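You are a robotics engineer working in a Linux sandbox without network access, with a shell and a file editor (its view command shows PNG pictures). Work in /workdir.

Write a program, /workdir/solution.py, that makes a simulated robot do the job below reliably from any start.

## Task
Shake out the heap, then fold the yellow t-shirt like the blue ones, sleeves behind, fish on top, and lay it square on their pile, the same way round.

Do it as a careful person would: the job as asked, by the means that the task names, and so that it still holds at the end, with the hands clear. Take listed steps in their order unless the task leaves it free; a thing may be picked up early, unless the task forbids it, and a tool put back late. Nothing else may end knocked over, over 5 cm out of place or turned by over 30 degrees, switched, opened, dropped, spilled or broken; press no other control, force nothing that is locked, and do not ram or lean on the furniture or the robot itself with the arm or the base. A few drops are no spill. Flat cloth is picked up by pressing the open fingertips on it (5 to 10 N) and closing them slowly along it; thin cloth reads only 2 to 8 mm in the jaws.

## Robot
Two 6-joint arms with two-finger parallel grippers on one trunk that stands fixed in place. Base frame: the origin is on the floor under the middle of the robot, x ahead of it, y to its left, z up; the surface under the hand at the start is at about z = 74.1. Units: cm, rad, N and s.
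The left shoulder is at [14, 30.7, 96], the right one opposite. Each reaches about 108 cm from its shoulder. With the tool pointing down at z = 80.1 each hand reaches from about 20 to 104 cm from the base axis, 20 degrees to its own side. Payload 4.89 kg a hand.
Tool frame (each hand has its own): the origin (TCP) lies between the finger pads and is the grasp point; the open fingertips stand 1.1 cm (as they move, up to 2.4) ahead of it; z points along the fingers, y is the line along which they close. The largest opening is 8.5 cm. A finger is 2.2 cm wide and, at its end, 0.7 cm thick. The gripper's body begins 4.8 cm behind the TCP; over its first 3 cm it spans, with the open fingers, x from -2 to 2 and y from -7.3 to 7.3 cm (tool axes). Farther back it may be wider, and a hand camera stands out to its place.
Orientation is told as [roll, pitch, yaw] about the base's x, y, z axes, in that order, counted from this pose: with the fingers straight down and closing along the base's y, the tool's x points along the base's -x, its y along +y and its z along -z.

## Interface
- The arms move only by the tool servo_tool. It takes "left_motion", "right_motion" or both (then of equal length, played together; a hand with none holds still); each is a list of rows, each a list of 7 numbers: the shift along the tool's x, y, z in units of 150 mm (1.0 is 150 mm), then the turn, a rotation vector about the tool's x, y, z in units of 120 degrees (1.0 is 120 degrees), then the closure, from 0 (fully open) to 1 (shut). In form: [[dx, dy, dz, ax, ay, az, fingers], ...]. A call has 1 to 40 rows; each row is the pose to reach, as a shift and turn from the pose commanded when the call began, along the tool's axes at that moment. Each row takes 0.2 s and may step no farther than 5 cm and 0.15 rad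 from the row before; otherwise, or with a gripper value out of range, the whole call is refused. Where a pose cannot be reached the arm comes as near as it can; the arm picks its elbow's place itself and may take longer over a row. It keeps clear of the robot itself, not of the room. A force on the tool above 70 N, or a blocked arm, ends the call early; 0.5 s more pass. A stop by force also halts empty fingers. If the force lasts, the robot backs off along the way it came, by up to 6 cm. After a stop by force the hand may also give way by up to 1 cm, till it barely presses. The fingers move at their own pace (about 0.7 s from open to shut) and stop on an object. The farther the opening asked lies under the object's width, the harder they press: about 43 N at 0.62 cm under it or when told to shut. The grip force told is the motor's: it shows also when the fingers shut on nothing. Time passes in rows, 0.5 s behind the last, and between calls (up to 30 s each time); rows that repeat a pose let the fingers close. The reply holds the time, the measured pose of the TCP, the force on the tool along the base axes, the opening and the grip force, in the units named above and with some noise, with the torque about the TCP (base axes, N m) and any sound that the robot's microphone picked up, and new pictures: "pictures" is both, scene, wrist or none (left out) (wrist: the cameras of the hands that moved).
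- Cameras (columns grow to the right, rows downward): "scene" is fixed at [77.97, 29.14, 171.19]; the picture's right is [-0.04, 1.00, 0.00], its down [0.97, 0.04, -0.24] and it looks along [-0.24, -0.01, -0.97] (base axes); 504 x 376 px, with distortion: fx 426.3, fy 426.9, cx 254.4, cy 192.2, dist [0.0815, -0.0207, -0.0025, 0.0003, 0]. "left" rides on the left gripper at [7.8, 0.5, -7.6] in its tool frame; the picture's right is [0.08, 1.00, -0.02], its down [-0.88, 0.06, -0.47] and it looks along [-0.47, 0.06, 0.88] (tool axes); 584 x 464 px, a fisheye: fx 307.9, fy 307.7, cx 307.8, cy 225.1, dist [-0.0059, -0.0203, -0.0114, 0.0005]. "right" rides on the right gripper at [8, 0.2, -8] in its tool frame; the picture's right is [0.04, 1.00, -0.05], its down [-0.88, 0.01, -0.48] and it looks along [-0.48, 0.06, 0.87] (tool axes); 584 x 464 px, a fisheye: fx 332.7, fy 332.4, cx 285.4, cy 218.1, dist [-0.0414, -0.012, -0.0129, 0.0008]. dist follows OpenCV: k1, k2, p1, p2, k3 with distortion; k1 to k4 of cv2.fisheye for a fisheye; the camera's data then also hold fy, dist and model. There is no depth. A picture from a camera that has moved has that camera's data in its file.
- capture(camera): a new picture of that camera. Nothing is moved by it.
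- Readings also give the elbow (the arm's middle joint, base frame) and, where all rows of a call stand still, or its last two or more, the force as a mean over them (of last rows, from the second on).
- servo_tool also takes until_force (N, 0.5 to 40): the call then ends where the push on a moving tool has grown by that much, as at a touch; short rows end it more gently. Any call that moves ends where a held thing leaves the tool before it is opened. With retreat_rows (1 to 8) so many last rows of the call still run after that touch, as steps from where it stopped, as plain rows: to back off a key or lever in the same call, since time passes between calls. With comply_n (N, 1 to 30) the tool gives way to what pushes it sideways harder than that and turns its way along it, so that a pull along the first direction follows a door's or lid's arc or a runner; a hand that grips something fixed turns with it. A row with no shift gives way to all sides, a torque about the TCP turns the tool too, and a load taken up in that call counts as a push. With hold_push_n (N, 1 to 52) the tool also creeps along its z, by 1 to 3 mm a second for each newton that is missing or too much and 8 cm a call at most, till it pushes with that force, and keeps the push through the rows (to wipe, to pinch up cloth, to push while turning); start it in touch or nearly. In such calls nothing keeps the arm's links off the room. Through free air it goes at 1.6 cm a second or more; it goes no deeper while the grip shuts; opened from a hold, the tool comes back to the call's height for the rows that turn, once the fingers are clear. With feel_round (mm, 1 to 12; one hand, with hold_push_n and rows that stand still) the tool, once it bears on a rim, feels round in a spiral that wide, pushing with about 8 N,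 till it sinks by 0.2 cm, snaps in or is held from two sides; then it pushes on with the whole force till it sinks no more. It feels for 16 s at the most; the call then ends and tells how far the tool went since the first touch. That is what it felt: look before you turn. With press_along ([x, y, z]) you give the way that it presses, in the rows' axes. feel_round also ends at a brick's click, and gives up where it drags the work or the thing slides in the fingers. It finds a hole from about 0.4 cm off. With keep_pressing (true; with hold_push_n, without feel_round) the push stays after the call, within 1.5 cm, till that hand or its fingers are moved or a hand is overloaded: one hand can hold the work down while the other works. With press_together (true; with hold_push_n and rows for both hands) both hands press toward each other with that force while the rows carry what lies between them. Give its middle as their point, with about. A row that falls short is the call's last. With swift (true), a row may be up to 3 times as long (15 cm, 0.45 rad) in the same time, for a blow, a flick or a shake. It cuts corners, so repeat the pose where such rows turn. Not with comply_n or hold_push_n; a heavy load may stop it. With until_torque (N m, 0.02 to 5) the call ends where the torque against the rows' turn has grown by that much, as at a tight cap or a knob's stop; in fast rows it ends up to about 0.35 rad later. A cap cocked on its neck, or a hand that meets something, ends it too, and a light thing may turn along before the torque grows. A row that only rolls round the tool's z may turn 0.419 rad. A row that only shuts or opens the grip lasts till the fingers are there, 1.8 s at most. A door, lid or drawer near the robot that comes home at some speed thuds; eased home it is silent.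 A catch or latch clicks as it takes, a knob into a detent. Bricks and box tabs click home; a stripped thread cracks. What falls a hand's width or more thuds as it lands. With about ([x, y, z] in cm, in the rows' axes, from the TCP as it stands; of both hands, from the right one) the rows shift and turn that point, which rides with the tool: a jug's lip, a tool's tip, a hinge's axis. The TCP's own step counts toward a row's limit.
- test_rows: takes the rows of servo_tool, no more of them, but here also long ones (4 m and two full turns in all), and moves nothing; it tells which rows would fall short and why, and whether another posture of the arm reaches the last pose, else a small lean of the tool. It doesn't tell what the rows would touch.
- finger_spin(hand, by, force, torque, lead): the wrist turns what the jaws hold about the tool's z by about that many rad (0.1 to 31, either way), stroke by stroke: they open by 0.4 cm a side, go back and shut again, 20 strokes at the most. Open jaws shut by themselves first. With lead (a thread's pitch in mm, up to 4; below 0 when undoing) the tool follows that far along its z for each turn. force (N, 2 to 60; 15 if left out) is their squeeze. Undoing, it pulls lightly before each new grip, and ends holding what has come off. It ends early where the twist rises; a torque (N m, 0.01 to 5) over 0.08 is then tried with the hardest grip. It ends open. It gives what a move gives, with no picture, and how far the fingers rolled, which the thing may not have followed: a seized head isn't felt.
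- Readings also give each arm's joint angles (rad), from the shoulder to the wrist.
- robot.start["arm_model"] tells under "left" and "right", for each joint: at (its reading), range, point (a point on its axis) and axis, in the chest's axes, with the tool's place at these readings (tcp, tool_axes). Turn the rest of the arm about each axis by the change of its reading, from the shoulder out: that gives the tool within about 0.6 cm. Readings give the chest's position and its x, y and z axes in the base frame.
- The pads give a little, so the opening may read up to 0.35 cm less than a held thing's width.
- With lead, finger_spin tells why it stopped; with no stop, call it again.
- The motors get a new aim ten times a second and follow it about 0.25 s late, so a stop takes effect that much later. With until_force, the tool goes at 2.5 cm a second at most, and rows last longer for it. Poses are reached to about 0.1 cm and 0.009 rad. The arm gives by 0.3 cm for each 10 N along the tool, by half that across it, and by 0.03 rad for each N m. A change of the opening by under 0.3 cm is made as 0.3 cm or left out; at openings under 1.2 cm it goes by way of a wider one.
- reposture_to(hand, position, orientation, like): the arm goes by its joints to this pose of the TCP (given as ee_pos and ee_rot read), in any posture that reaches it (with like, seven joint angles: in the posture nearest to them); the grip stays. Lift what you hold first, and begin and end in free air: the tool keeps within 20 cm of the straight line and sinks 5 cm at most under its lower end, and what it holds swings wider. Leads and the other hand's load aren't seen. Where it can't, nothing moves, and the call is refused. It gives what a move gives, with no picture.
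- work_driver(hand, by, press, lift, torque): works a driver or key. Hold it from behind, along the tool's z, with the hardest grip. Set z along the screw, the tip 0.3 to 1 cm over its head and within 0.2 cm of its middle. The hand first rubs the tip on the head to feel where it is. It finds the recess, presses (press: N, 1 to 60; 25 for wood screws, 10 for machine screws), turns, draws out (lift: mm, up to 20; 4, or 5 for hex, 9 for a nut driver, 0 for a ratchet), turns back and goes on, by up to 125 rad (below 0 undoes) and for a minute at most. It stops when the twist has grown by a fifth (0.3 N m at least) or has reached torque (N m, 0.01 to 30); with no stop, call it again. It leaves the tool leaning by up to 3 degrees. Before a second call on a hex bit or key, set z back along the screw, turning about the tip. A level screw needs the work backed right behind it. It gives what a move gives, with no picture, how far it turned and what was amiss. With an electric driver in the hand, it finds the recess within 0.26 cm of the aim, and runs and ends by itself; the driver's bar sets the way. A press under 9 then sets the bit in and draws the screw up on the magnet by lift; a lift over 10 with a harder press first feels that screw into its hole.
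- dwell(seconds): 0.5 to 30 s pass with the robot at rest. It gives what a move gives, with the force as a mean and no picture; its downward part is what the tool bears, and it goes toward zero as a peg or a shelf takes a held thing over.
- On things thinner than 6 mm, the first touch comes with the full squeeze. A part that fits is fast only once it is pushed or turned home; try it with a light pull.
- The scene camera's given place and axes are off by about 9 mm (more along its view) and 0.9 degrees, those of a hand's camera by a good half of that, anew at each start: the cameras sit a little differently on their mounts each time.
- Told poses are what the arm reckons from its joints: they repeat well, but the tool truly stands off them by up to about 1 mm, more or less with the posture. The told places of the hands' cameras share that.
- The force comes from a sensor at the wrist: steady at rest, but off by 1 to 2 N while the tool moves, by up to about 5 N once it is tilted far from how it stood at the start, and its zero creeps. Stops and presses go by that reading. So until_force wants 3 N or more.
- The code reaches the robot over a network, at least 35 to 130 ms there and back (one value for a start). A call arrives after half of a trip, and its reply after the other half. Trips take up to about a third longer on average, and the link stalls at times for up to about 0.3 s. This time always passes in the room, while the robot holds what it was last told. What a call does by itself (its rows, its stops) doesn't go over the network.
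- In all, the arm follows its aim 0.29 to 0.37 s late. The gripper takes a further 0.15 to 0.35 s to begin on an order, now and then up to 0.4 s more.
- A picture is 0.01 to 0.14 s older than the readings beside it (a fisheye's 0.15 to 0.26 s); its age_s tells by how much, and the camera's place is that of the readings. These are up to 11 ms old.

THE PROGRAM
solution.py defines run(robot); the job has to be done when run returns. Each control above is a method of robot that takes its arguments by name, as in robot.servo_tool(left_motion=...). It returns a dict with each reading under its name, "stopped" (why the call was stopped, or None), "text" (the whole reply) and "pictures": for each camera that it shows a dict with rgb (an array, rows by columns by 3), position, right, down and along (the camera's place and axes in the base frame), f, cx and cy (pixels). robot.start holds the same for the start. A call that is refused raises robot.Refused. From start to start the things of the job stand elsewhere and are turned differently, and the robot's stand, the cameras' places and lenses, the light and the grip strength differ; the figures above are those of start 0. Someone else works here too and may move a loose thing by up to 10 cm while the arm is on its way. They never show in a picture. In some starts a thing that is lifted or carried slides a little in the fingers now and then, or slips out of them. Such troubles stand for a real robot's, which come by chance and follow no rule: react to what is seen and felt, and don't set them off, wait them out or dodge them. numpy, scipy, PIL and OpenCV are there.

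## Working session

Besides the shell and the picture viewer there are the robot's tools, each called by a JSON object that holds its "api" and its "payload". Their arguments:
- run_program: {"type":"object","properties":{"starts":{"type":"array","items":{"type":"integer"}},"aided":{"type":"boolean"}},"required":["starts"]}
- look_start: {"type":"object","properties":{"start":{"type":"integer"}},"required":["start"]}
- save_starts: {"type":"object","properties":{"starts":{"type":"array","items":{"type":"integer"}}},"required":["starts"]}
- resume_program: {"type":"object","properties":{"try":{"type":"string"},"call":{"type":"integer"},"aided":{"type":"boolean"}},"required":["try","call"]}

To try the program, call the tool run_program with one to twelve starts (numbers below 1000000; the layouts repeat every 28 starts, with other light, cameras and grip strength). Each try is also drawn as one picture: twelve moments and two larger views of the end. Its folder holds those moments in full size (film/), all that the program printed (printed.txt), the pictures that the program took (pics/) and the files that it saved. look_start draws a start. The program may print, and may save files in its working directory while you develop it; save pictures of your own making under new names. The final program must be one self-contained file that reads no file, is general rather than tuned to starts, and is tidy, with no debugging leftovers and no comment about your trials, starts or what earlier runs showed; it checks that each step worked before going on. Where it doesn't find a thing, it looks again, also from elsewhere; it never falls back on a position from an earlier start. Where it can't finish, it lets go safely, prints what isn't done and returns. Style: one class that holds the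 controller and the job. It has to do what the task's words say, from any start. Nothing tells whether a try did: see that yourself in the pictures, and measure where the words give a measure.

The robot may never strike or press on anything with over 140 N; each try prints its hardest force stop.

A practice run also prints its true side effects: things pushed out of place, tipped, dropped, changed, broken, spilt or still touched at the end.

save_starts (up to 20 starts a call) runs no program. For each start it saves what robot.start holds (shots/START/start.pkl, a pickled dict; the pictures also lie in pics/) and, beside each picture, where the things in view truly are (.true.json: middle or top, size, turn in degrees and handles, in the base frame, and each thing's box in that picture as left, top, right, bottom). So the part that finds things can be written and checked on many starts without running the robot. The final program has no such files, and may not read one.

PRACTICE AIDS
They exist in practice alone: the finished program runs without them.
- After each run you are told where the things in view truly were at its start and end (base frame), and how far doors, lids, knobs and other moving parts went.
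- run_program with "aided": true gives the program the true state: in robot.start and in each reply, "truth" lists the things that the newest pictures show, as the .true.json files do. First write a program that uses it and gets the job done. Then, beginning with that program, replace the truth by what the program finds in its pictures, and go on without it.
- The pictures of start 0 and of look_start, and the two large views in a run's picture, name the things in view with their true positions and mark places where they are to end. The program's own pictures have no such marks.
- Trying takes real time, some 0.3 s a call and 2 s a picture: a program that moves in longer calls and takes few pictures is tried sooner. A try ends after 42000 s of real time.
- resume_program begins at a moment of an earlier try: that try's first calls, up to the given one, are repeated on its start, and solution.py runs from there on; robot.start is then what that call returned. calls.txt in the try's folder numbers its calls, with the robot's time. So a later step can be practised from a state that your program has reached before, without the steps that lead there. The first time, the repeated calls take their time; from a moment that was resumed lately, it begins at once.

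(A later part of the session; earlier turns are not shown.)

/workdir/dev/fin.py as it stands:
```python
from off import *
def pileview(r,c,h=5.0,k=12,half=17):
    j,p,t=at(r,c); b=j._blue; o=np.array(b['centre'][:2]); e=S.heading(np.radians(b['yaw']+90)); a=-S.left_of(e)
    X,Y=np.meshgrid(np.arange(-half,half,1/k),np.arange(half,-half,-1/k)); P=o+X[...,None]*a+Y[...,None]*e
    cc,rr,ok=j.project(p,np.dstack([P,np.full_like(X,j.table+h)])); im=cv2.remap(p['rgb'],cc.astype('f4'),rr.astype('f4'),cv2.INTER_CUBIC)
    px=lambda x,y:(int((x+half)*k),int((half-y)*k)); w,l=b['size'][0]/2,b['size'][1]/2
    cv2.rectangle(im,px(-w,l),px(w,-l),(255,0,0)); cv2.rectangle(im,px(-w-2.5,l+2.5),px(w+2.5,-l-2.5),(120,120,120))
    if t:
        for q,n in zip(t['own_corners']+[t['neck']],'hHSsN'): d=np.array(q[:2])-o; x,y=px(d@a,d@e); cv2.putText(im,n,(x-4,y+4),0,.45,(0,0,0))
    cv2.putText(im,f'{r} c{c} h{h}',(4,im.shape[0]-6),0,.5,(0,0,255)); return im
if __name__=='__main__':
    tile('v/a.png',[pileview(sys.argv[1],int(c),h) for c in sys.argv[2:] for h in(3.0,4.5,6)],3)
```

```bash
cd /workdir && cat src/c_pinch.py src/d_air.py
```

```text
    # ---------------------------------------------------------------- the shirt's outline

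    def cloth_in(self, picture, middle, height=0.6):
        """The yellow shirt as the picture shows it on the table, or None."""
        spots, tints, seen = self.top_view(picture, middle, 48.0, height)
        on_table = self.depth(spots) > -0.5
        vivid = tints[..., :2] @ [-1, 1] > 0.75 * self.yellow[picture["hand"]][:2] @ [-1, 1]
        yellow = ndimage.binary_opening(self.is_yellow(tints) & (on_table | vivid & (self.depth(spots) > -8)))
        red = ndimage.binary_opening(self.is_red(tints) & on_table)
        between = (ndimage.binary_dilation(yellow, iterations=4) & ndimage.binary_dilation(red, iterations=4)
                   & (tints[..., 0] + tints[..., 1] > 0.35))
        labels, _ = ndimage.label(yellow | red | between)
        sizes = np.bincount(labels[yellow & vivid & (tints[..., 2] > -1.2)], minlength=1)
        if sizes.max() * CELL ** 2 < 60:
            return None
        mask = ndimage.binary_fill_holes(labels == np.argmax(sizes))
        blue = self.largest(ndimage.binary_opening(self.is_blue(tints) & (tints[..., 2] > -1.3) & on_table, iterations=3))
        return dict(spots=spots[mask], outline=self.outline_of(mask, spots), area=mask.sum() * CELL ** 2,
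                    centre=spots[mask].mean(0), fish=spots[red & mask],
                    blue=spots[blue & (self.off_pile(spots) < 12.0)], picture=picture)

    def find_cloth(self, near, height=0.6):
        """Looks for the yellow shirt from above, first at this spot, until it is in the middle of the view."""
        border = self.pile_border()
        elsewhere = [self.spot(25.0, border + 25.0), self.spot(25.0, border - 5.0), self.spot(35.0, border + 55.0)]
        for _ in range(7):
            picture = self.look_from(LEFT, self.viewpoint(LEFT, near, 44.0, bearing(self.ahead)),
                                     right=self.rest_pose())
            cloth = self.cloth_in(picture, near, height)
            if cloth and distance(cloth["centre"], near) < 9:
                return cloth
            if not cloth and not elsewhere:
                break
            near = cloth["centre"] if cloth else elsewhere.pop(0)
        raise RuntimeError("the yellow t-shirt was not found on the table")

    @staticmethod
    def shows_fish(cloth):
        return len(cloth["fish"]) * CELL ** 2 > 0.6

    @staticmethod
    def fitted(frame, points, outline):
        """The frame near this one that brings the points of the shirt onto the outline."""
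        dense = resampled(outline, 0.1)
        normals = np.gradient(ndimage.gaussian_filter1d(dense, 5, axis=0), axis=0)[:, ::-1] * [10, -10]
        tree, scale = cKDTree(dense), frame[3]
        for spread in np.repeat([2.0, 1.0, 0.5], 4):
            spots = placed(frame, points)
            misses, nearest = tree.query(spots)
            normal, arm = normals[nearest], spots - frame[:2]
            slopes = np.column_stack([normal, (normal * left_of(arm.T).T).sum(1), (normal * arm).sum(1)])
            weight = 1 / (1 + (misses / spread) ** 2)
            errors = ((dense[nearest] - spots) * normal).sum(1)
            frame = frame + np.linalg.lstsq(np.vstack([slopes * weight[:, None], np.diag([0.1, 0.1, 1.0, 60.0])]),
                                            [*(errors * weight), 0, 0, 0, 60.0 * (scale - frame[3])], rcond=None)[0]
        return frame

    @staticmethod
    def misfit(frame, line, outline):
        """How far a stretch of the shirt's edge lies from the outline, on average."""
        return np.minimum(cKDTree(outline).query(placed(frame, resampled(line, 0.4)))[0], 3.0).mean()

    def match(self, cloth, line):
        """The frame in which this stretch of the shirt's edge best follows the outline, and its misfit."""
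        outline, scale = cloth["outline"], self.pile["length"] / FOLDED_LENGTH
        points = resampled(line, 0.4 / scale)
        windows = outline[(np.arange(len(outline))[:, None] + np.arange(len(points))) % len(outline)] @ [1, 1j]
        model = scale * (points - points.mean(0)) @ [1, 1j]
        middles = windows.mean(1)
        turns = np.exp(1j * np.angle((windows - middles[:, None]) @ model.conj()))
        hems = middles - turns * scale * (points.mean(0) @ [1, 1j])
        rough = np.abs(windows - middles[:, None] - turns[:, None] * model).mean(1)
        starts = np.flatnonzero(rough == ndimage.minimum_filter1d(rough, 9, mode="wrap"))
        frames = [self.fitted(np.array([hems[start].real, hems[start].imag, np.angle(1j * turns[start]), scale]),
                              points, outline) for start in starts[np.argsort(rough[starts])[:6]]]
        return min(((frame, self.misfit(frame, line, outline)) for frame in frames), key=lambda fit: fit[1])

    def find_top(self, cloth):
        """The frame of the shirt's top, from its shoulders and one sleeve, and its misfit."""
        line = np.array([*both_sides(HALF_SHIRT[:3]), SLEEVE_TIP, CUFF, ARMPIT, (ARMPIT + HEM_CORNER) / 2])
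        return min((self.match(cloth, stretch) for stretch in (line, line[::-1] * [-1, 1])), key=lambda fit: fit[1])

    def find_body(self, cloth):
        """The frame of the shirt lying open, from all of its edge but the sleeves, and its misfit."""
        body, top = both_sides(HALF_SHIRT[:4:-1])[::-1], both_sides(HALF_SHIRT[:3])
        frame = self.match(cloth, body)[0]
        frame = self.fitted(frame, np.vstack([resampled(body, 0.4), resampled(top, 0.4)]), cloth["outline"])
        return frame, max(self.misfit(frame, line, cloth["outline"]) for line in (body, top))

    @staticmethod
    def edge(cloth, frame, point, way):
        """How far the cloth extends this way from a point of the shirt; 0 if it is not there."""
        away = unplaced(frame, cloth["outline"]) - point
        reaches = away[np.abs(away @ left_of(way)) < 0.8] @ way
        return reaches.max() if len(reaches) else 0.0

    # ---------------------------------------------------------------- taking hold and letting go

    def is_clear(self, pose):
        """Whether the camera and the knuckles stay off the table and the pile."""
        corners = np.array([[10.0, 2.3, -6.6], [10.0, -2.3, -6.6], [0.0, 6.5, -4.0], [0.0, -6.5, -4.0], [-11.5, 0.0, -14.0]])
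        return all(corner[2] > self.table + self.ground(corner, 1.5) + 0.6
                   for corner in pose[:3] + corners @ self.axes(pose).T)

    def is_possible(self, hand, pose):
        nearest, spare = self.within_reach(hand, pose, most=0.0)
        return spare > 0.3 and nearest[3] == pose[3] and self.is_clear(pose)

    def grip_pose(self, grip, gap, rise=0.0, rub=0.0):
        """A pose of a pinch: one fingertip pins the cloth at the root, the other is this far from it."""
        scoop = 0.7 * grip["thickness"] / grip["gap"]
        height = grip["ground"] + 0.05 + 1.1 * np.sin(np.linalg.norm(grip["lean"])) + scoop * (gap / 2 + 0.7) + rise
        return self.tips_over(grip["root"] - gap / 2 * grip["sweep"] + rub * left_of(grip["sweep"]), height,
                              grip["yaw"], grip["lean"] + scoop * grip["sweep"], gap)

    def plan_grip(self, hand, root, inward, gap, swerves, yaw_near=0.0, thickness=0.3, splay=None):
        """A pinch that sweeps an edge of the cloth against the root, inward or within the swerves of that.

        It is as straight and upright as the arm's reach allows, but leans toward splay. None if there is none.
        """
        choices = [(swerve, lean) for swerve in np.arange(swerves[0], swerves[1] + 0.01, 0.1)
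                   for lean in np.arange(0.0 if splay is None else self.P["splay"], 0.76, 0.05)]
        for swerve, lean in sorted(choices, key=lambda choice: abs(choice[0]) + 3 * choice[1] ** 2):
            sweep = heading(bearing(inward) + swerve)
            if self.ground(root - gap * sweep, 1.4) > self.ground(root, 1.4):
                continue
            wanted = yaw_near + wrapped(bearing(sweep) - np.pi / 2 - yaw_near, np.pi)
            toward = left_of(sweep) * np.sign(left_of(sweep) @ (self.outward(hand, root) if splay is None else splay))
            for yaw in (wanted, wanted - np.pi * np.sign(wanted)):
                grip = dict(root=root, sweep=sweep, gap=gap, yaw=yaw, lean=lean * toward, thickness=thickness,
                            ground=self.ground(root, 1.4))
                if all(self.is_possible(hand, self.grip_pose(grip, opening)) for opening in (gap, 0.0)):
                    return grip
        return None

    def pinch(self, grips):
        """Sets the open fingertips down, closes them along the cloth and lifts a little; tells whether they hold."""
        if not all(grips.values()):
            return False
        above, ways = {}, {}
        for hand, grip in grips.items():
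            gap = grip["gap"]
            apart = 6.0 * SIDE[hand] * self.side * (len(grips) - 1)
            above[hand] = [self.moved(self.grip_pose(grip, gap, 20.0), apart), self.grip_pose(grip, gap, 8.0)]
            ways[hand] = [self.grip_pose(grip, gap, rise) for rise in (3.0, 0.8, 0.0)]
            ways[hand] += [self.grip_pose(grip, gap * share, rub=0.06 * (-1) ** count)
                           for count, share in enumerate((0.8, 0.6, 0.4, 0.2, 0.0, 0.0, 0.0))]
            ways[hand] += [self.grip_pose(grip, 0.0, rise) for rise in (0.15, 1.5)]
        return self.move(above) and self.carry(ways)

    def carry(self, ways, **options):
        """Moves hands that hold the cloth; tells whether they arrived with it."""
        return self.move(ways, **options) and all(self.holds(hand) for hand in ways)

    def let_go(self, directions, gap=3.0, stroke=2.5):
        """Opens the hands and draws them off in these directions, which strokes down the edges they held."""
        ways = {}
        for hand, direction in directions.items():
            pose = self.moved(self.pose(hand), closure=1 - gap / FULL_GAP)
            dip = abs(self.axes(pose)[2, 1]) * gap / 2
            ways[hand] = [self.moved(pose, by * direction, dip + rise) for by, rise in (
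                (0.15, 0.0), (0.3, 0.0), (0.5, 0.0), (0.9, 0.0), (0.5 + stroke / 2, 0.1), (stroke, 0.6),
                (stroke + 1, 3.5), (stroke + 1, 12.0))]
        self.move(ways)

    def put_down(self):
        """After a mishap: opens the hands, lowering the shirt onto the table first if it hangs from one."""
        high = [hand for hand in HANDS if self.holds(hand) and self.pose(hand)[2] > self.table + 14.0][:1]
        for hand in HANDS:
            if hand not in high and (self.closure[hand] == 1 or self.pose(hand)[2] < self.table + 12.0):
                self.set_jaws(hand, 0.4)
                pose = self.pose(hand)
                self.move({hand: self.moved(pose, -4.0 * pose[4:6], max(0.0, self.table + 22.0 - pose[2]))})
        spot = self.hanging_spot() + 10.0 * self.side
        for hand in high:
            aside = {RIGHT: self.rest_pose(), LEFT: self.over(self.base[LEFT][:2] + [45.0, 30.0], 35.0)}
            self.move({other: aside[other] for other in HANDS if other != hand})
            yaw = bearing(self.outward(hand, spot))
            self.move({hand: [self.over(spot - 5.0 * self.side, 50.0, yaw, closure=1.0),
                              self.over(spot, 13.0, yaw, closure=1.0)]})
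            self.set_jaws(hand, 0.0)
            self.move({hand: self.moved(self.pose(hand), -3.0 * heading(yaw), 15.0)})
        return spot

    # ---------------------------------------------------------------- shaking out

    def hanging_spot(self):
        """A spot well over the table that both hands reach, as far from the pile as they can."""
        offset = self.pile_border() + 15.0
        while distance(self.spot(24.0, offset), self.base[RIGHT][:2]) > 87.0:
            offset -= 1.0
        return self.spot(24.0, offset)

    def side_pose(self, hand, place, swerve, back=0.0, closure=0.0):
        """The hand nearly level, pointing at the place from so far back."""
        yaw = bearing(self.outward(hand, self.hanging_spot())) + swerve
        tilt = (1.2 if hand == LEFT else 1.33) - 0.008 * back
        return np.array([*(place[:2] - back * heading(yaw)), place[2], yaw, *(tilt * heading(yaw)), closure])

    def silhouette(self, picture):
        """The hanging shirt in a picture: its mask, and its shading within the mask."""
        tints = self.tints(picture)
        yellow = ndimage.binary_closing(ndimage.binary_opening(self.is_yellow(tints), iterations=2), iterations=2)
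        mask = ndimage.binary_fill_holes(self.largest(yellow))
        shading = np.clip(tints[..., 2] - np.median(tints[..., 2][mask]), -0.7, 0.7) if mask.any() else 0.0
        return cv2.GaussianBlur(np.dstack([mask, 1.5 * shading * mask]).astype(np.float32), (0, 0), 1.5)

    def sample(self, picture, image, points):
        column, row, _ = self.project(picture, points.reshape(len(points), -1, 3))
        values = cv2.remap(image, column.astype(np.float32), row.astype(np.float32), cv2.INTER_LINEAR)
        return values.reshape(*points.shape[:-1], -1)

    def low_ends(self, picture, silhouette, top):
        """The lowest ends of the hanging shirt, put on the upright plane through top that faces the camera."""
        across = np.array([*left_of(unit((top - picture["position"])[:2])), 0.0])
        drops = np.arange(12.0, min(58.0, top[2] - self.table - 12), CELL)
        plane = top + np.arange(-20, 20, CELL)[:, None, None] * across - drops[None, :, None] * UP
        mask = self.sample(picture, silhouette, plane)[..., 0] > 0.5
        lowest = ndimage.gaussian_filter1d((mask * np.arange(len(drops))).max(1).astype(float), 2.0)
        ends = (lowest == ndimage.maximum_filter1d(lowest, 21)) & (lowest > max(lowest.max() - 1.5 / CELL, 0))
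        return [plane[column, np.flatnonzero(mask[column])[-1]] for column in np.flatnonzero(ends & mask.any(1))]

    def lowest_tip(self, pictures, top):
        """Where to take the hanging shirt's lowest end. Its range is that at which the pictures agree on it."""
        silhouettes = [self.silhouette(picture) for picture in pictures]
        camera = np.array(pictures[1]["position"])
        found = []
        for end in self.low_ends(pictures[1], silhouettes[1], top):
            ray = unit(end - camera)
            aside, above = np.meshgrid(np.arange(-3.6, 3.7, CELL), np.arange(-1.4, 4.1, CELL))
            patch = aside[..., None] * unit([*left_of(ray[:2]), 0.0]) + above[..., None] * UP
            weight = np.exp(-(aside ** 2 + (above - 1) ** 2) / 10)
            scales = 1 + np.arange(-16, 16, 0.4) / distance(end, camera)
            points = camera + scales[:, None, None, None] * (end + patch - camera)
            looks = [self.sample(picture, image, points) for picture, image in zip(pictures, silhouettes)]
            cost = sum(np.sqrt((np.square(look - looks[1]).sum(-1) * weight).sum((1, 2)) / weight.sum())
                       for look in looks)
            best = np.argmin(cost)
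            held = (looks[1][best, ..., 0] > 0.5) & (above < 2.0) & (np.abs(aside) < 2.6)
            tip = points[best][held].mean(0) + UP * (1.7 - above[held].mean())
            found.append((cost[best] + 0.1 * tip[2], tip))
        return min(found, key=lambda entry: entry[0])[1] if found else None

    def take_lowest(self, hand, holder):
        """The free hand looks at the hanging shirt from three sides and takes its lowest end."""
        swerves = list(LOOKING_SWERVES[hand])
        eye = np.array([*self.hanging_spot(), self.pose(hand)[2]])
        for attempt in range(2):
            top = self.pose(holder)[:3]
            pictures = []
            for swerve in swerves:
                if pictures or attempt:
                    self.move({hand: [self.side_pose(hand, eye, swerve, 24.0)] * 2}, pace=6.0, swift=True)
                pictures.append(self.picture(hand))
                ends = self.low_ends(pictures[-1], self.silhouette(pictures[-1]), top)
                if ends:
                    eye = eye + UP * (min(end[2] for end in ends) - pictures[-1]["position"][2])
                    eye[2] = max(eye[2], self.table + 20.0)
                if not self.holds(holder):
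                    return False
            swerves.reverse()
            tip = self.lowest_tip(pictures, top)
            if tip is None or tip[2] < self.table + 17.0:
                continue
            easiest = -0.6 if hand == LEFT else 0.0
            inward = 0.5 * np.sin(bearing(top - tip) - bearing(self.outward(hand, top)) - easiest)
            self.note("tip", hand, tip.round(1), inward)
            for swerve, deep in ((easiest + inward, 0.4), (easiest - 0.6 * np.sign(inward), 1.0)):
                way = [self.side_pose(hand, tip, swerve, back, 0.15) for back in (11.0, 1.5, -deep)]
                way += [self.moved(way[-1], rise=0.12 * (row % 2), closure=1.0) for row in range(1, 7)]
                if self.carry({hand: way}):
                    return self.holds(holder)
                self.move({hand: self.side_pose(hand, tip, swerve, 14.0)})
        return False

    def hanging_pose(self, hand, height=72.0, back=0.0):
        """The hand holding the shirt up over the hanging spot."""
        spot = self.hanging_spot()
        toward = self.outward(hand, spot)
        if hand == LEFT:
            return self.over(spot + back * self.side, height, -0.7, 0.7 * heading(bearing(toward) - 0.03 * back), 1.0)
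        return self.over(spot - (2.0 + back) * toward, height - 2.0, bearing(toward), (1.05 - 0.02 * back) * toward, 1.0)

    def watching_pose(self, hand, height):
        return self.side_pose(hand, np.array([*self.hanging_spot(), self.table + height]), LOOKING_SWERVES[hand][0], 24.0)

    def hand_over(self, giver, taker):
        """Raises the end that the taker holds, and lets the shirt hang from it alone."""
        ways = {giver: self.hanging_pose(giver, 55.0, 16.0), taker: self.hanging_pose(taker, 57.0, 5.0)}
        if not self.move(ways) or not self.holds(taker):
            return False
        opened = [self.moved(self.hanging_pose(giver, 55.0, back), closure=0.0) for back in (16.2, 16.4, 16.6, 17.0, 26.0)]
        waiting = [self.hanging_pose(taker, height, 5.0) for height in (57.2, 57.4, 57.6, 58.0, 64.0)]
        self.move({giver: opened + [self.watching_pose(giver, 29.0)] * 2, taker: waiting + [self.hanging_pose(taker)] * 2})
        return self.holds(taker)

    def hang_by_two_ends(self):
        """From a hold of the left hand, the hands in turn take the lowest end, until they hold two far corners."""
        holder, taker = LEFT, RIGHT
        self.move({LEFT: [self.moved(self.pose(LEFT), rise=22.0), self.hanging_pose(LEFT)],
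                   RIGHT: [self.watching_pose(RIGHT, 35.0)] * 2})
        for turn in range(4):
            if turn and not self.hand_over(taker, holder):
                return None
            if not self.holds(holder) or not self.take_lowest(taker, holder):
                return None
            span = distance(self.pose(LEFT)[:3], self.pose(RIGHT)[:3])
            self.note("span", span)
            if span > (2.1, 2.1, 2.0, 0.0)[turn] * self.pile["length"]:
                break
            holder, taker = taker, holder
        return span

    def shake(self):
        strokes = [(-3.0, 5.0), (0.0, -6.0), (-3.0, 5.0), (0.0, -6.0), (-3.0, 5.0), (0.0, 0.0)]
        return self.carry({hand: [self.moved(self.pose(hand), by * self.ahead, rise) for by, rise in strokes]
                           for hand in HANDS}, pace=14.0, swift=True)

    def lay_away(self, span):
        """Shakes the shirt between the hands and lays it down with its free edge toward the robot."""
        offset = self.pile_border() + 5.0 + span / 2
        stations = ((14.0, 46.0), (3.0, 37.0), (7.0, 31.5), (34.0, 6.0), (37.0, 4.0))
        ways = {hand: [self.over(self.spot(depth, offset + SIDE[hand] * span / 2), height,
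                                 bearing(self.ahead) - 1.4 * SIDE[hand], closure=1.0) for depth, height in stations]
                for hand in HANDS}
        for pose in ways[RIGHT]:
            while not self.is_clear(self.within_reach(RIGHT, pose)[0]):
                pose[2] += 0.5
        if not (self.carry({hand: ways[hand][0] for hand in HANDS}) and self.shake()
                and self.carry({hand: ways[hand][1:] for hand in HANDS})):
            return self.put_down()
        self.let_go({LEFT: unit(self.ahead + self.side), RIGHT: -self.side}, gap=5.0)
        return self.spot(24.0, offset)

    def take_heap(self, heap):
        """The left hand takes the top of the heap."""
        spot = self.find_cloth(heap["centre"], 4.0)["centre"]
        for height in (6.2, 4.2, 2.7):
            pose = self.over(spot, self.ground(spot, 4.0) + height, closure=0.35)
            self.move({LEFT: self.moved(pose, rise=12.0)})
            shutting = [self.moved(pose, rise=rise, closure=1.0) for rise in (0.15, 0.3, 0.45, 0.6, 0.75, 4.0)]
            if self.carry({LEFT: [pose, *shutting]}):
                return True
        return False

    def take_edge(self, cloth, spots):
        """The left hand takes the cloth's edge at the first of these spots that it can get at."""
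        for spot in spots:
            spot = min(cloth["outline"], key=lambda point: distance(point, spot))
            inward = unit(cloth["spots"][np.linalg.norm(cloth["spots"] - spot, axis=1) < 4.0].mean(0) - spot)
            grip = self.plan_grip(LEFT, spot + 2.5 * inward, inward, 4.0, (-0.8, 0.8))
            if grip:
                return self.pinch({LEFT: grip})
        return False

    @staticmethod
    def corners(cloth, direction):
        """The sharp corners of the cloth's outline, beginning with the one farthest in this direction."""
        points = cloth["outline"] @ [1, 1j]
        turns = np.angle((points - np.roll(points, 8)) / (np.roll(points, -8) - points))
        sharp = (turns == ndimage.maximum_filter1d(turns, 25, mode="wrap")) & (turns >= min(0.85, turns.max()))
        return sorted(cloth["outline"][sharp], key=lambda corner: -corner @ direction)

    def shake_out(self, cloth, direction):
        """Lifts the shirt, shakes it between two far corners and lays it down; tells where it then lies.

        The left hand begins at the corner in this direction, or with no direction at the top of the heap.
        """
        if not (self.take_heap(cloth) if direction is None else self.take_edge(cloth, self.corners(cloth, direction))):
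            self.put_down()
            return cloth["centre"]
        span = self.hang_by_two_ends()
        return self.lay_away(span + 2.2) if span else self.put_down()
```

```bash
cd /workdir && cat src/e_flat.py src/f_fold.py src/z_run.py
```

```text
    # ---------------------------------------------------------------- laying flat

    def folding_place(self):
        """The frame in which the open shirt lies clear of all else, collar toward the robot, in reach of both hands."""
        scale = self.pile["length"] / FOLDED_LENGTH
        outline = resampled(both_sides(HALF_SHIRT), 2.0)
        finger_room = 1.5 * (np.abs(outline[:, 0]) > CUFF[0] - 1)
        handled = ((LEFT, [13.7, 7.0], 88.0), (RIGHT, [-14.0, -6.0], 98.0), (RIGHT, [-6.0, 37.0], 95.0))
        obstacles = cKDTree(self.obstacles)
        found = []
        for angle in np.pi - np.arange(0.0, 0.71, 0.05):
            for depth in (2.5, 3.5, 4.5, 6.0, 8.0, 10.0):
                for offset in self.pile_border() + np.arange(8.0, 36.0):
                    frame = np.array([*self.spot(0.0, offset), angle, scale])
                    frame[:2] += self.ahead * (depth - self.depth(placed(frame, outline)).min())
                    spots = placed(frame, outline)
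                    room = min((self.off_pile(spots) - finger_room).min(), obstacles.query(spots)[0].min() - 5.0)
                    stretch = sum(max(0.0, distance(placed(frame, point), self.base[hand][:2]) - easy) ** 2
                                  for hand, point, easy in handled)
                    wrist_room = distance(placed(frame, [-10.0, 38.0]), self.base[LEFT][:2])
                    crowding = 200 * max(0.0, 2.5 - room) + 2 * np.square(
                        np.maximum([7.0 - room, 6.0 - depth, 46.0 - wrist_room], 0.0)).sum()
                    found.append((stretch + crowding + 20 * (np.pi - angle) ** 2, frame))
        return min(found, key=lambda entry: entry[0])[1]

    def draw_near(self, cloth, spot):
        """The left hand drags the cloth by its edge at this spot a little toward the right arm."""
        way = -self.outward(RIGHT, spot)
        room = [by for by in np.arange(1.0, 7.1) if self.off_pile(spot + by * way) > 3 and self.depth(spot + by * way) > 1]
        if room and self.take_edge(cloth, [spot]):
            pose = self.moved(self.pose(LEFT), (room[-1] + 1.0) * way, -0.5)
            self.carry({LEFT: pose}, pace=2.0)
            self.let_go({LEFT: way})
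        self.put_down()

    def lay_by_shoulders(self, cloth, frame):
        """Takes both shoulders, shakes the shirt and lays it open at the folding place; tells where it then lies."""
        goal = self.folding_place()
        up = heading(frame[2])
        roots = {}
        for hand in HANDS:
            shoulder = SHOULDER * [SIDE[hand], 1]
            roots[hand] = placed(frame, shoulder + [0.0, self.edge(cloth, frame, shoulder, [0, 1]) - 2.6])
        grips = {hand: self.plan_grip(hand, roots[hand], -up, 4.0, (-1.4, 1.4), bearing(SIDE[hand] * left_of(up)))
                 for hand in HANDS}
        self.note("grips", grips)
        if not grips[RIGHT]:
            self.draw_near(cloth, roots[RIGHT] + 4.0 * up)
            return cloth["centre"]
        if not self.pinch(grips):
            self.put_down()
            return cloth["centre"]
        half = (distance(roots[LEFT], roots[RIGHT]) + 1.2) / 2 / goal[3]

        def station(hand, y, height):
            yaw = grips[hand]["yaw"] + wrapped(goal[2] - frame[2])
            pose = self.tips_over(placed(goal, [half * SIDE[hand], y]), height * goal[3], yaw)
            for _ in range(3):
                lean = self.within_reach(hand, pose)[0][4:6]
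                pose = self.tips_over(placed(goal, [half * SIDE[hand], y]), height * goal[3], yaw, lean)
            while not self.is_clear(pose):
                pose[2] += 0.3
            return pose

        first = -8.0
        while first < 6.0 and min(self.within_reach(hand, station(hand, first, 39.0))[1] for hand in HANDS) < -0.05:
            first += 1.0
        stations = [(first, 39.0), (first + 3.0, 35.0), (20.0, 25.0), (21.5, 16.5), (34.0, 3.5), (36.5, 1.0)]
        self.note("first", first, goal)
        if not (self.carry({hand: station(hand, 16.0, 47.0) for hand in HANDS}) and self.shake()
                and self.carry({hand: [station(hand, *place) for place in stations] for hand in HANDS})):
            return self.put_down()
        self.let_go({hand: heading(goal[2]) for hand in HANDS})
        return placed(goal, NAPE / 2)

    def flaw(self, cloth, frame):
        """By how much the worst corner of the open shirt is turned in or out of place."""
        corners = np.array([SLEEVE_TIP, HEM_CORNER])
        return cKDTree(cloth["outline"]).query(placed(frame, [*corners, *corners * [-1, 1]]))[0].max()

    def first_corner(self, cloth, top_misfit, shakes):
        """Toward which corner the next shake begins; None for the top of the heap.

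        Where the shoulders show, that is the left hand's far corner, or the other one to turn the shirt onto its
        face. Where they don't, the far corners were badly chosen, and it is a near one.
        """
        if cloth["area"] < 390 or self.ground(cloth["centre"], 4.0) or shakes % 8 == 7:
            return None
        if top_misfit < (1.0 if shakes % 2 else 0.7):
            return 0.8 * self.ahead + (-1 if self.shows_fish(cloth) else 1) * self.side
        return -2.2 * self.ahead + (1 if shakes % 3 == 1 else -1) * self.side

    def spread_out(self, near):
        """Shakes the shirt out until it lies open and face down at the folding place; gives it and its frame."""
        lays = shakes = 0
        for attempt in range(20):
            cloth = self.find_cloth(near)
            pile = self.pile_in(cloth["picture"], self.pile["centre"], 30.0, self.pile["height"])
            if pile and pile["width"] > self.pile["width"] - 1 and distance(pile["fish"], self.pile["fish"]) > 3.0:
                self.locate_pile()
            body, body_misfit = self.find_body(cloth)
            top, top_misfit = self.find_top(cloth)
            flaw = self.flaw(cloth, body)
            frame = (body if flaw < 5.0 else None) if body_misfit < 1.1 else top if top_misfit < 0.7 else None
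            self.note("LOOK", attempt, lays, "body", round(body_misfit, 2), "top", round(top_misfit, 2), "flaw", round(flaw, 1), "area", round(cloth["area"]), "fish", self.shows_fish(cloth))
            if frame is None or lays == 4 or heading(frame[2]) @ self.ahead > 0 or self.shows_fish(cloth):
                near = self.shake_out(cloth, self.first_corner(cloth, top_misfit, shakes))
                lays, shakes = 0, shakes + 1
            elif (lays and body_misfit < 0.55 + 0.15 * lays and flaw < 3.3
                  and cloth["area"] > 0.94 * OPEN_AREA * (self.pile["length"] / FOLDED_LENGTH) ** 2):
                return cloth, body
            else:
                near = self.lay_by_shoulders(cloth, frame)
                lays, shakes = lays + 1, 0
        raise RuntimeError("the yellow t-shirt could not be laid open")

    # ---------------------------------------------------------------- folding and stacking

    def turn_in(self, frame, root, goal, gap, height):
        """The left hand takes the shirt's side edge at the root and turns it over onto the back, up to the goal."""
        inward = np.sign(root[0]) * left_of(heading(frame[2]))
        grip = self.plan_grip(LEFT, placed(frame, root), inward, gap, (-1.0, 1.0))
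        if self.pinch({LEFT: grip}):
            way = [self.tips_over(placed(frame, root + (goal - root) * (1 - np.cos(angle)) / 2),
                                  height + (1.2 + 0.14 * distance(root, goal)) * np.sin(angle), grip["yaw"],
                                  grip["lean"] - 0.16 * angle * inward) for angle in (0.8, 1.4, 2.0, 2.6, np.pi)]
            if self.carry({LEFT: way}):
                self.let_go({LEFT: inward}, gap=2.5, stroke=3.5)
        self.put_down()

    def fold_flank(self, cloth, frame, side, crease):
        """Turns the lower part of a side over the crease."""
        x = self.edge(cloth, frame, [0.0, self.P["fy"]], [side, 0]) - 2.0
        self.turn_in(frame, np.array([side * x, self.P["fy"]]), np.array([side * (2 * (crease - self.P["fc"]) - x), self.P["fy2"]]), 3.2, 1.2)

    def fold_sleeve(self, cloth, frame, side, crease):
        """Turns a sleeve over the crease, so that the edge of its shoulder stays taut."""
        x, y = max((self.edge(cloth, frame, [0.0, y], [side, 0]), y) for y in np.arange(27.0, 33.0))
        root, top = np.array([x - 2.8, y]), np.array([crease - self.P["sc"], (COLLAR[1] + SHOULDER[1]) / 2])
        goal = top - min(distance(root, top), 14.6) * heading(self.P["sa"])
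        self.note("sleeve", root, goal)
        self.turn_in(frame, root * [side, 1], goal * [side, 1], 4.0, 1.55 + 0.25 * side)

    def fold_sides(self, cloth, frame):
        """Folds both sides with their sleeves onto the back, which leaves a strip as wide as the pile."""
        half = self.pile["width"] / 2 / frame[3]
        for side in (-1, 1):
            for fold, y in ((self.fold_flank, 4.0), (self.fold_sleeve, 30.0)):
                for attempt in range(3):
                    if self.edge(cloth, frame, [0.0, y], [side, 0]) < half + 2.2:
                        break
                    if attempt == 2:
                        return
                    fold(cloth, frame, side, half)
                    cloth = self.find_cloth(placed(frame, NAPE / 2))
                    self.note("EDGES", [[round(float(self.edge(cloth, frame, [0, y], [s, 0])), 1) for y in range(2, 40, 5)] for s in (-1, 1)])

    def is_strip(self, cloth, frame):
        widths = [frame[3] * sum(self.edge(cloth, frame, [0.0, y], [side, 0]) for side in (-1, 1)) for y in range(5, 38, 4)]
        return self.pile["width"] - 4.0 < min(widths) and max(widths) < self.pile["width"] + 2.2

    def take_shoulders(self, cloth, frame):
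        """Both hands take the strip by its shoulders, with the folded sides. Gives the length that hangs, or None."""
        def middle(y):
            return (self.edge(cloth, frame, [0.0, y], [1, 0]) - self.edge(cloth, frame, [0.0, y], [-1, 0])) / 2

        stations = np.arange(4.0, 38.0, 3.0)
        line = np.poly1d(np.polyfit(stations, [middle(y) for y in stations], 1))
        ends = np.percentile(unplaced(frame, cloth["spots"])[:, 1], [1.0, 99.9])
        hem, top = placed(frame, np.column_stack([line(ends), ends]))
        up, hold = unit(top - hem), self.P["hold"]
        grips = {}
        for hand in HANDS:
            splay = SIDE[hand] * left_of(up)
            grips[hand] = self.plan_grip(hand, top - hold * up - self.P["half"] * splay, -up, hold + 0.8, (-0.4, 0.4),
                                         bearing(splay), self.P["thick"], splay)
        self.note("grips", grips)
        if not grips[RIGHT]:
            self.draw_near(cloth, top - 4.0 * up + 9.0 * left_of(up))
        return distance(top, hem) - hold if self.pinch(grips) else None

    def follow_pile(self, picture):
        """Corrects the pile's place if the picture shows its fish elsewhere; tells whether it did."""
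        spots, tints, _ = self.top_view(picture, self.pile["fish"], 17.0, self.pile["height"] - LOFT - 0.7)
        fish = self.largest(self.is_red(tints))
        rim = ndimage.binary_dilation(fish, iterations=6) & ~ndimage.binary_dilation(fish, iterations=3)
        if fish.sum() < 0.7 * self.pile["print"] or self.is_blue(tints)[rim].mean() < 0.6:
            return False
        shift = spots[fish].mean(0) - self.pile["fish"]
        self.note("follow", shift)
        if np.linalg.norm(shift) < 1.8:
            return False
        self.pile.update({key: self.pile[key] + shift for key in ("centre", "fish", "outline")})
        return True

    def hem_offset(self, pictures):
        """How far the hem of the strip that hangs over the pile has swung to the right."""
        usual = 0.36 * self.pile["width"]
        reaches = {}
        for hand, picture in pictures.items():
            spots, tints, seen = self.top_view(picture, self.pile["centre"], 25.0, self.pile["height"] + 2.0)
            across = SIDE[hand] * self.on_pile(spots)[..., 0] * self.largest(self.is_yellow(tints))
            cut_off = ndimage.binary_dilation(~seen, iterations=3).flat[np.argmax(across)]
            reaches[hand] = np.clip(across.max(), usual if cut_off else 3.0, usual + 1.0)
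            self.note("reach", hand, across.max(), cut_off)
        return reaches[RIGHT] - reaches[LEFT]

    def drape(self, hang):
        """Lays the lower half of the held strip on the pile, and folds the upper half back over it, face up.

        A station tells how far along and how high the fingertips are, and how upright the cloth is at them. While it
        hangs, the fingers tip toward the shirt's back, which helps the sleeves to stay on it.
        """
        poses = {hand: self.pose(hand) for hand in HANDS}
        tips = {hand: (pose[:3] + self.fingertips(0.0) * self.axes(pose)[:, 2])[:2] for hand, pose in poses.items()}
        half = distance(tips[LEFT], tips[RIGHT]) / 2 + 0.25
        length = self.pile["length"]
        upper = length - self.P["hold"]
        lower = hang - upper
        lead = 0.0  # how much more the left hand draws the strip, and the right one less, for it to hang plumb

        def ways(origin, along, ground, stations):
            turn = wrapped(bearing(left_of(along)) - bearing(tips[LEFT] - tips[RIGHT]))
            return {hand: [self.tips_over(origin + (by + side * lead * (1 - upright)) * along + side * half * left_of(along),
                                          ground + height + side * lead * upright, poses[hand][3] + turn,
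                                          np.interp(upright, [0.0, 0.7], [self.P["end"], self.P["tip"]]) * along - side * self.P["splay"] * left_of(along))
                           for by, height, upright in stations] for hand, side in SIDE.items()}

        def over_pile(*stations):
            along = self.pile["along"]
            return self.carry(ways(self.pile["centre"] - length / 2 * along, along, self.pile["height"], stations))

        lift = ((-1.0, 9.0, 0.7), (1.0, 24.0, 1.0), (10.0, hang + 8.0, 1.0))
        if not self.carry(ways((tips[LEFT] + tips[RIGHT]) / 2, left_of(unit(tips[RIGHT] - tips[LEFT])), 0.0, lift)):
            return False
        for _ in range(3):
            if not over_pile((lower - 5.5, hang + 3.5, 1.0), (lower - 5.5, hang + 2.5, 1.0)):
                return False
            pictures = {hand: self.picture(hand) for hand in HANDS}
            offset = self.hem_offset(pictures)
            lead = np.clip(lead + offset * half / hang, -self.P["lead"], self.P["lead"])
            self.note("plumb", offset, lead)
            if not self.follow_pile(pictures[LEFT]) and abs(offset) < 0.7:
                break
        if not over_pile((lower - 7.6, hang, 1.0), (lower - 16.0, hang - 6.0, 1.0), (-6.0, upper + 6.7, 1.0),
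                         (-6.0, upper + 4.7, 1.0), (-2.0, upper - 0.3, 0.7), (0.33 * upper, 0.53 * upper, 0.35),
                         (upper - 3.5, 4.6, 0.12), (upper + self.P["pull"], self.P["low"], 0.0)):
            return False
        self.release_collar()
        return True

    def release_collar(self):
        """Opens the hands, draws the shirt's front taut and strokes its collar down, too briefly to drag it."""
        stroke = ((0.2, 0.6), (0.0, 0.8), (-0.3, 0.8), (-0.5, -1.0), (0.5, -1.0), (1.5, -1.0), (1.8, 0.7), (3.5, 0.4),
                  (5.5, -0.7), (7.5, -1.0), (8.0, 12.0))
        self.move({hand: [self.moved(self.pose(hand), by * self.pile["along"], rise, 0.65) for by, rise in stroke]
                   for hand in HANDS})

    def lies_square(self):
        """Whether the yellow shirt covers the pile edge to edge, with nothing sticking out and its fish on top."""
        cloth = self.find_cloth(self.pile["centre"], self.pile["height"] + 1.6)
        first, low, high, last = np.percentile(self.on_pile(cloth["spots"]), [0, 10, 90, 100], axis=0)
        overhang = np.array([-first, last]) - [self.pile["width"] / 2, self.pile["length"] / 2]
        sticking_out = np.array([low - first, last - high]) - (high - low) / 8
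        bare = cKDTree(cloth["outline"]).query(cloth["blue"])[0].max(initial=0.0)
        self.note("STACKED", overhang.round(1).tolist(), sticking_out.round(1).tolist(), "fill", round(cloth["area"] / np.prod(last - first), 2), "bare", round(bare, 1), "fish", round(len(cloth["fish"]) / self.pile["print"], 2), (cloth["fish"].mean(0) - self.pile["fish"]).round(1), self.robot.truth)
        return (np.abs([*overhang, overhang.sum(0)]).max() < 1.9 and sticking_out.max() < 1.6 and bare < 4.0
                and cloth["area"] > 0.84 * np.prod(last - first) and len(cloth["fish"]) > 0.55 * self.pile["print"]
                and distance(cloth["fish"].mean(0), self.pile["fish"]) < 3.5)

    def fold_and_stack(self, cloth, frame):
        """Tells whether the open shirt has come to lie folded and square on the pile."""
        self.fold_sides(cloth, frame)
        for _ in range(3):
            self.locate_pile()
            cloth = self.find_cloth(placed(frame, NAPE / 2), 1.0)
            if not self.is_strip(cloth, frame):
                break
            hang = self.take_shoulders(cloth, frame)
            if hang:
                return self.drape(hang) and self.lies_square()
            self.put_down()
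        return False

    def run(self):
        try:
            self.survey()
            near = self.spot(28.0, self.pile_border() + 20.0)
            for _ in range(3):
                if self.fold_and_stack(*self.spread_out(near)):
                    print("The yellow t-shirt lies folded on the pile.")
                    return
                self.put_down()
            print("Not done: the yellow t-shirt does not lie neatly folded on the pile.")
        except (RuntimeError, self.robot.Refused) as trouble:
            if self.pile:
                self.put_down()
            print(f"Not done: the yellow t-shirt is not folded and stacked, as {trouble}.")


def run(robot):
    ShirtFolder(robot).run()
```

```bash
cd /workdir && cat dev/mk.sh dev/x3.py dev/x6.py dev/xb.py dev/var.py dev/harness.py dev/res.sh dev/ed.py; grep -n 'self.P\[\|self.note' src/*.py
```

```text
#!/bin/bash
# mk.sh dev/xN.py [run call]
cd /workdir; cat src/[a-y]_*.py dev/harness.py $1 > solution.py
if [ -n "$2" ]; then python3 -c "
import pickle,base64
print('_STATE=',base64.b64encode(pickle.dumps(pickle.load(open('runs/$2/states.pkl','rb'))[$3])))" >> solution.py; fi
python3 -m py_compile solution.py; date
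_CAP=8000
ShirtFolder.P=dict(fy=7.0,fy2=7.0,fc=1.1,sc=0.2,sa=0.58,hold=5.4,half=5.4,splay=0.4,clear=0.8,tip=0.3)
class Dev(ShirtFolder):
    def __init__(s,r):
        super().__init__(r); import zlib; k=zlib.crc32(r.start['pictures']['left']['rgb'].tobytes())
        s.P=dict(s.P,tip=(0.3,0.5)[k%2])
    def inspect(s,c,z=0):
        for yaw in (-1.5,1.5):
            y=bearing(s.pile['along'])+yaw; s.look_from(LEFT,s.over(c-14*heading(y),z+13,y,0.85*heading(y)))
        s.move({LEFT:s.moved(s.pose(LEFT),rise=15)})
    def lies_square(s):
        r=super().lies_square(); s.note('ERR',r); s.inspect(s.pile['centre'],4); return r
    def dev(s):
        s.note('VARIANT',s.P['tip']); s.run()
P0=dict(fy=7.0,fy2=7.0,fc=1.1,sc=0.2,sa=0.58,hold=5.4,half=5.4,splay=0.4,clear=0.8,tip=0.3,end=0.0,pull=0.6,low=3.0,sink=0.6,lead=0.7,thick=0.6)
class Dev(Base):
    def dev(s):
        s.P=dict(P0,**VAR)
        p=s.picture(LEFT); cl=s.cloth_in(p,np.array(p['position'][:2]),1.0)
        u=np.linalg.svd(cl['spots']-cl['centre'],full_matrices=False)[2][0]; u*=-np.sign(u@s.ahead)
        frame=np.array([*(cl['centre']-20.5*u),bearing(u),1.0])
        s.drape(s.take_shoulders(cl,frame)); s.judge('end')
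_CAP=5400
class Base(ShirtFolder):
    def inspect(s,c,z=0):
        for yaw in (-1.5,1.5):
            y=bearing(s.pile['along'])+yaw; s.look_from(LEFT,s.over(c-14*heading(y),z+13,y,0.85*heading(y)))
        s.move({LEFT:s.moved(s.pose(LEFT),rise=15)})
    def stereo(s):
        e=s.pile['along']; l=left_of(e)
        for d in (0*e,-7*e,7*l,-7*l): s.look_from(LEFT,s.viewpoint(LEFT,s.pile['centre']+d-e,21,bearing(e)),right=s.rest_pose())
    def tell(s,w):
        t=s.robot.truth; s.note('ERR',w,'top',round(t['top_z']-s.table,1),'centre',s.on_pile(np.array(t['centre'][:2])).round(1),'hHSs',s.on_pile(np.array(t['own_corners'])[:,:2]).round(1).tolist(),'neck',s.on_pile(np.array(t['neck'][:2])).round(1), 'blue',s.robot.blue['centre'],s.robot.blue['yaw'])
    def judge(s,w):
        s.lies_square(); s.tell(w); s.stereo(); s.inspect(s.pile['centre'],4)
VAR=dict(hold=4.2,thick=0.3)


# ================= development harness =================
import time as _time, pickle as _pickle, traceback as _tb
class _Proxy:
    def __init__(s,robot):
        s.r=robot; s.start=robot.start; s.Refused=robot.Refused; s.n=0; s.t0=_time.time(); s.f=open('log.txt','w'); s.truth=None; s.pics=0; s.job=None; s.blue=None; s.states={}; s.take(robot.start)
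    def note(s,*a): print(*a,file=s.f,flush=True)
    def take(s,rep):
        s.truth=None
        for t in rep.get('truth') or []:
            if 'yellow' in t['name']: s.truth=t
            elif 'blue' in t['name'] and (s.blue is None or t['centre'][2]>s.blue['centre'][2]-.5): s.blue=t
    def __getattr__(s,name):
        fn=getattr(s.r,name)
        def call(**kw):
            who='<'.join([f.name for f in _tb.extract_stack()[::-1] if f.name not in('call','move','carry','picture','look_from')][:2])
            if _time.time()-s.t0>globals().get('_CAP',4200): raise TimeoutError('cap')
            rep=fn(**kw); s.n+=1
            if name=='capture':
                s.take(rep); s.pics+=1; t=s.truth
                s.note(f"[{s.n}] pic#{s.pics} {kw['camera']} {who}",t and (t['own_corners'],t['neck'],t['lies_open']))
            elif 'left_ee_pos' in rep:
                s.note(f"[{s.n}] {who} rows={max([len(v) for v in kw.values() if isinstance(v,list)]+[0])} t={rep['time']} real={_time.time()-s.t0:.0f}",*[f"| {h[0]} {np.round(rep[h+'_ee_pos'],1).tolist()} Fz {rep[h+'_ft_force'][2]} gap {rep[h+'_finger_gap']}" for h in HANDS if h+'_motion' in kw],'STOP '+rep['stopped'] if rep['stopped'] else '')
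                extra=[l for l in rep['text'].split('\n') if not l.startswith(('time','left_','right_','chest','left joints','right joints','stopped','stops so','pictures','truth'))]
                if extra: s.note('    TEXT',extra)
            if s.job is not None:
                s.states[s.n]=_pickle.loads(_pickle.dumps(dict({k:v for k,v in s.job.__dict__.items() if k not in('robot','reading','note')},_truth=s.truth,_blue=s.blue,_pic=s.pics if name=='capture' else None,_reading={k:v for k,v in s.job.reading.items() if k!='pictures'})))
            return rep
        return call
def run(robot):
    p=_Proxy(robot)
    if '_STATE' in globals():
        import base64; job=Dev.__new__(Dev); job.__dict__.update({k:v for k,v in _pickle.loads(base64.b64decode(_STATE)).items() if k[0]!='_'}); job.robot=p; job.reading=robot.start
    else: job=Dev(p)
    job.note=p.note; p.job=job
    try: job.dev()
    except Exception: p.note(_tb.format_exc()); print('EXC',_tb.format_exc()[-200:])
    _pickle.dump(p.states,open('states.pkl','wb'))
#!/bin/bash
cd /workdir; date; for r in "$@"; do grep -E "ERR|STACK|plumb|TEXT|Error" runs/$r/log.txt | sed "s/{'name.*//" | cut -c1-200; grep -B1 "let_go<drape" runs/$r/log.txt | head -1| cut -c1-170; done; python3 dev/hm.py "$@"
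def sub(p,a,b):
    p='/workdir/src/'+p if '/' not in p else p
    s=open(p).read(); assert s.count(a)==1,(p,a,s.count(a)); open(p,'w').write(s.replace(a,b))
def between(p,a,b,new):
    p='/workdir/src/'+p if '/' not in p else p
    s=open(p).read(); i=s.index(a); k=s.index(b,i) if b else len(s); open(p,'w').write(s[:i]+new+s[k:])
src/b_survey.py:15:        self.note("yellow", self.yellow)
src/b_survey.py:24:        self.note("touch", self.pile["height"])
src/b_survey.py:124:            self.note("calib", len(sightings), fit.x.round(3).tolist(), np.abs(fit.fun).max())
src/b_survey.py:135:                self.note("pile", {k: np.round(v, 2).tolist() for k, v in self.pile.items() if k != "outline"})
src/c_pinch.py:123:                   for lean in np.arange(0.0 if splay is None else self.P["splay"], 0.76, 0.05)]
src/d_air.py:84:            self.note("tip", hand, tip.round(1), inward)
src/d_air.py:125:            self.note("span", span)
src/e_flat.py:47:        self.note("grips", grips)
src/e_flat.py:70:        self.note("first", first, goal)
src/e_flat.py:106:            self.note("LOOK", attempt, lays, "body", round(body_misfit, 2), "top", round(top_misfit, 2), "flaw", round(flaw, 1), "area", round(cloth["area"]), "fish", self.shows_fish(cloth))
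src/f_fold.py:18:        x = self.edge(cloth, frame, [0.0, self.P["fy"]], [side, 0]) - 2.0
src/f_fold.py:19:        self.turn_in(frame, np.array([side * x, self.P["fy"]]), np.array([side * (2 * (crease - self.P["fc"]) - x), self.P["fy2"]]), 3.2, 1.2)
src/f_fold.py:24:        root, top = np.array([x - 2.8, y]), np.array([crease - self.P["sc"], (COLLAR[1] + SHOULDER[1]) / 2])
src/f_fold.py:25:        goal = top - min(distance(root, top), 14.6) * heading(self.P["sa"])
src/f_fold.py:26:        self.note("sleeve", root, goal)
src/f_fold.py:41:                    self.note("EDGES", [[round(float(self.edge(cloth, frame, [0, y], [s, 0])), 1) for y in range(2, 40, 5)] for s in (-1, 1)])
src/f_fold.py:56:        up, hold = unit(top - hem), self.P["hold"]
src/f_fold.py:60:            grips[hand] = self.plan_grip(hand, top - hold * up - self.P["half"] * splay, -up, hold + 0.8, (-0.4, 0.4),
src/f_fold.py:61:                                         bearing(splay), self.P["thick"], splay)
src/f_fold.py:62:        self.note("grips", grips)
src/f_fold.py:75:        self.note("follow", shift)
src/f_fold.py:90:            self.note("reach", hand, across.max(), cut_off)
src/f_fold.py:103:        upper = length - self.P["hold"]
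src/f_fold.py:111:                                          np.interp(upright, [0.0, 0.7], [self.P["end"], self.P["tip"]]) * along - side * self.P["splay"] * left_of(along))
src/f_fold.py:126:            lead = np.clip(lead + offset * half / hang, -self.P["lead"], self.P["lead"])
src/f_fold.py:127:            self.note("plumb", offset, lead)
src/f_fold.py:132:                         (upper - 3.5, 4.6, 0.12), (upper + self.P["pull"], self.P["low"], 0.0)):
src/f_fold.py:151:        self.note("STACKED", overhang.round(1).tolist(), sticking_out.round(1).tolist(), "fill", round(cloth["area"] / np.prod(last - first), 2), "bare", round(bare, 1), "fish", round(len(cloth["fish"]) / self.pile["print"], 2), (cloth["fish"].mean(0) - self.pile["fish"]).round(1), self.robot.truth)
```

```bash
cd /workdir && for r in runs/020_*; do echo $r; grep -E "STACKED" $r/log.txt | sed "s/{'name.*//" | cut -c1-200; done; cat dev/end2.py; python3 dev/end2.py 020
```

```text
runs/020_start29
STACKED [[0.5, 0.2], [0.3, 0.7]] [[0.5, 0.3], [0.5, 1.2]] fill 0.9 bare 0.0 fish 0.7 [ 1.1 -0.4] 
runs/020_start30
STACKED [[0.8, -0.2], [0.8, -0.2]] [[0.6, 0.3], [1.1, 1.1]] fill 0.86 bare 0.0 fish 0.95 [-0.2 -1.2] 
runs/020_start32
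STACKED [[1.7, 2.2], [0.6, -0.8]] [[1.9, 0.5], [0.4, 0.8]] fill 0.86 bare 0.0 fish 1.04 [0.5 1.6] 
STACKED [[-0.9, 0.9], [0.1, 0.7]] [[0.5, 0.4], [0.5, 1.5]] fill 0.88 bare 0.0 fish 0.99 [0.8 1.3] 
runs/020_start34
STACKED [[-0.2, 1.4], [-0.0, -0.2]] [[0.4, 0.3], [0.4, 0.8]] fill 0.92 bare 0.0 fish 0.91 [1.2 0.3] 
runs/020_start35
STACKED [[0.1, -0.4], [0.2, 0.8]] [[0.4, 0.4], [0.4, 1.0]] fill 0.91 bare 0.0 fish 0.85 [1.7 0.3] 
runs/020_start36
STACKED [[0.4, -0.2], [-0.3, 1.4]] [[0.7, 0.3], [0.2, 2.1]] fill 0.86 bare 0.0 fish 0.87 [ 2.4 -0.7] 
STACKED [[1.0, 0.6], [-0.8, 1.2]] [[0.9, 0.3], [0.4, 0.9]] fill 0.9 bare 0.0 fish 0.82 [1.7 1.5] 
runs/020_start37
STACKED [[-0.4, -0.0], [-0.4, 1.0]] [[0.4, 0.1], [0.3, 1.0]] fill 0.92 bare 0.0 fish 0.77 [2.1 0. ] 
runs/020_start39
STACKED [[0.5, -0.2], [-0.0, 0.2]] [[0.6, 0.3], [0.4, 2.0]] fill 0.87 bare 1.5 fish 0.73 [ 1.5 -0.4] 
STACKED [[-0.4, -1.2], [0.6, 0.2]] [[0.7, 0.2], [0.3, 0.8]] fill 0.9 bare 0.0 fish 0.7 [ 1.  -0.1] 
runs/020_start40
STACKED [[-0.2, -0.8], [-1.2, 0.8]] [[0.4, 0.3], [0.3, 1.0]] fill 0.91 bare 0.0 fish 1.03 [1.3 0.7] 
runs/020_start47
STACKED [[0.1, -1.2], [0.2, 1.2]] [[0.5, 0.3], [0.8, 1.4]] fill 0.88 bare 0.0 fish 0.96 [1.9 0.1] 
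runs/020_start50
STACKED [[0.0, -0.2], [0.3, 0.5]] [[0.2, 0.2], [0.3, 0.8]] fill 0.94 bare 0.0 fish 1.01 [1.3 0.3] 
runs/020_start52
STACKED [[1.0, -0.3], [-0.3, 0.7]] [[0.6, 0.3], [0.3, 1.3]] fill 0.9 bare 0.0 fish 0.85 [ 1.  -0.6] 
# end2.py prefix : all final top views
from fin import *
ims=[]
for d in sorted(glob.glob('runs/'+sys.argv[1]+'*')):
    r=d[5:]
    for c in calls(r,'find_cloth<lies_square'):
        j,p,t=at(r,c); im=pileview(r,c,6.2,12,15); 
        g=200/np.percentile(im,90); im=np.clip(im*g,0,255).astype('u1')
        cv2.putText(im,'top %.1f'%(t['top_z']-j._blue['centre'][2]-1.0),(4,14),0,.5,(0,0,255)); ims.append(im)
tile('v/a.png',ims,5)
```

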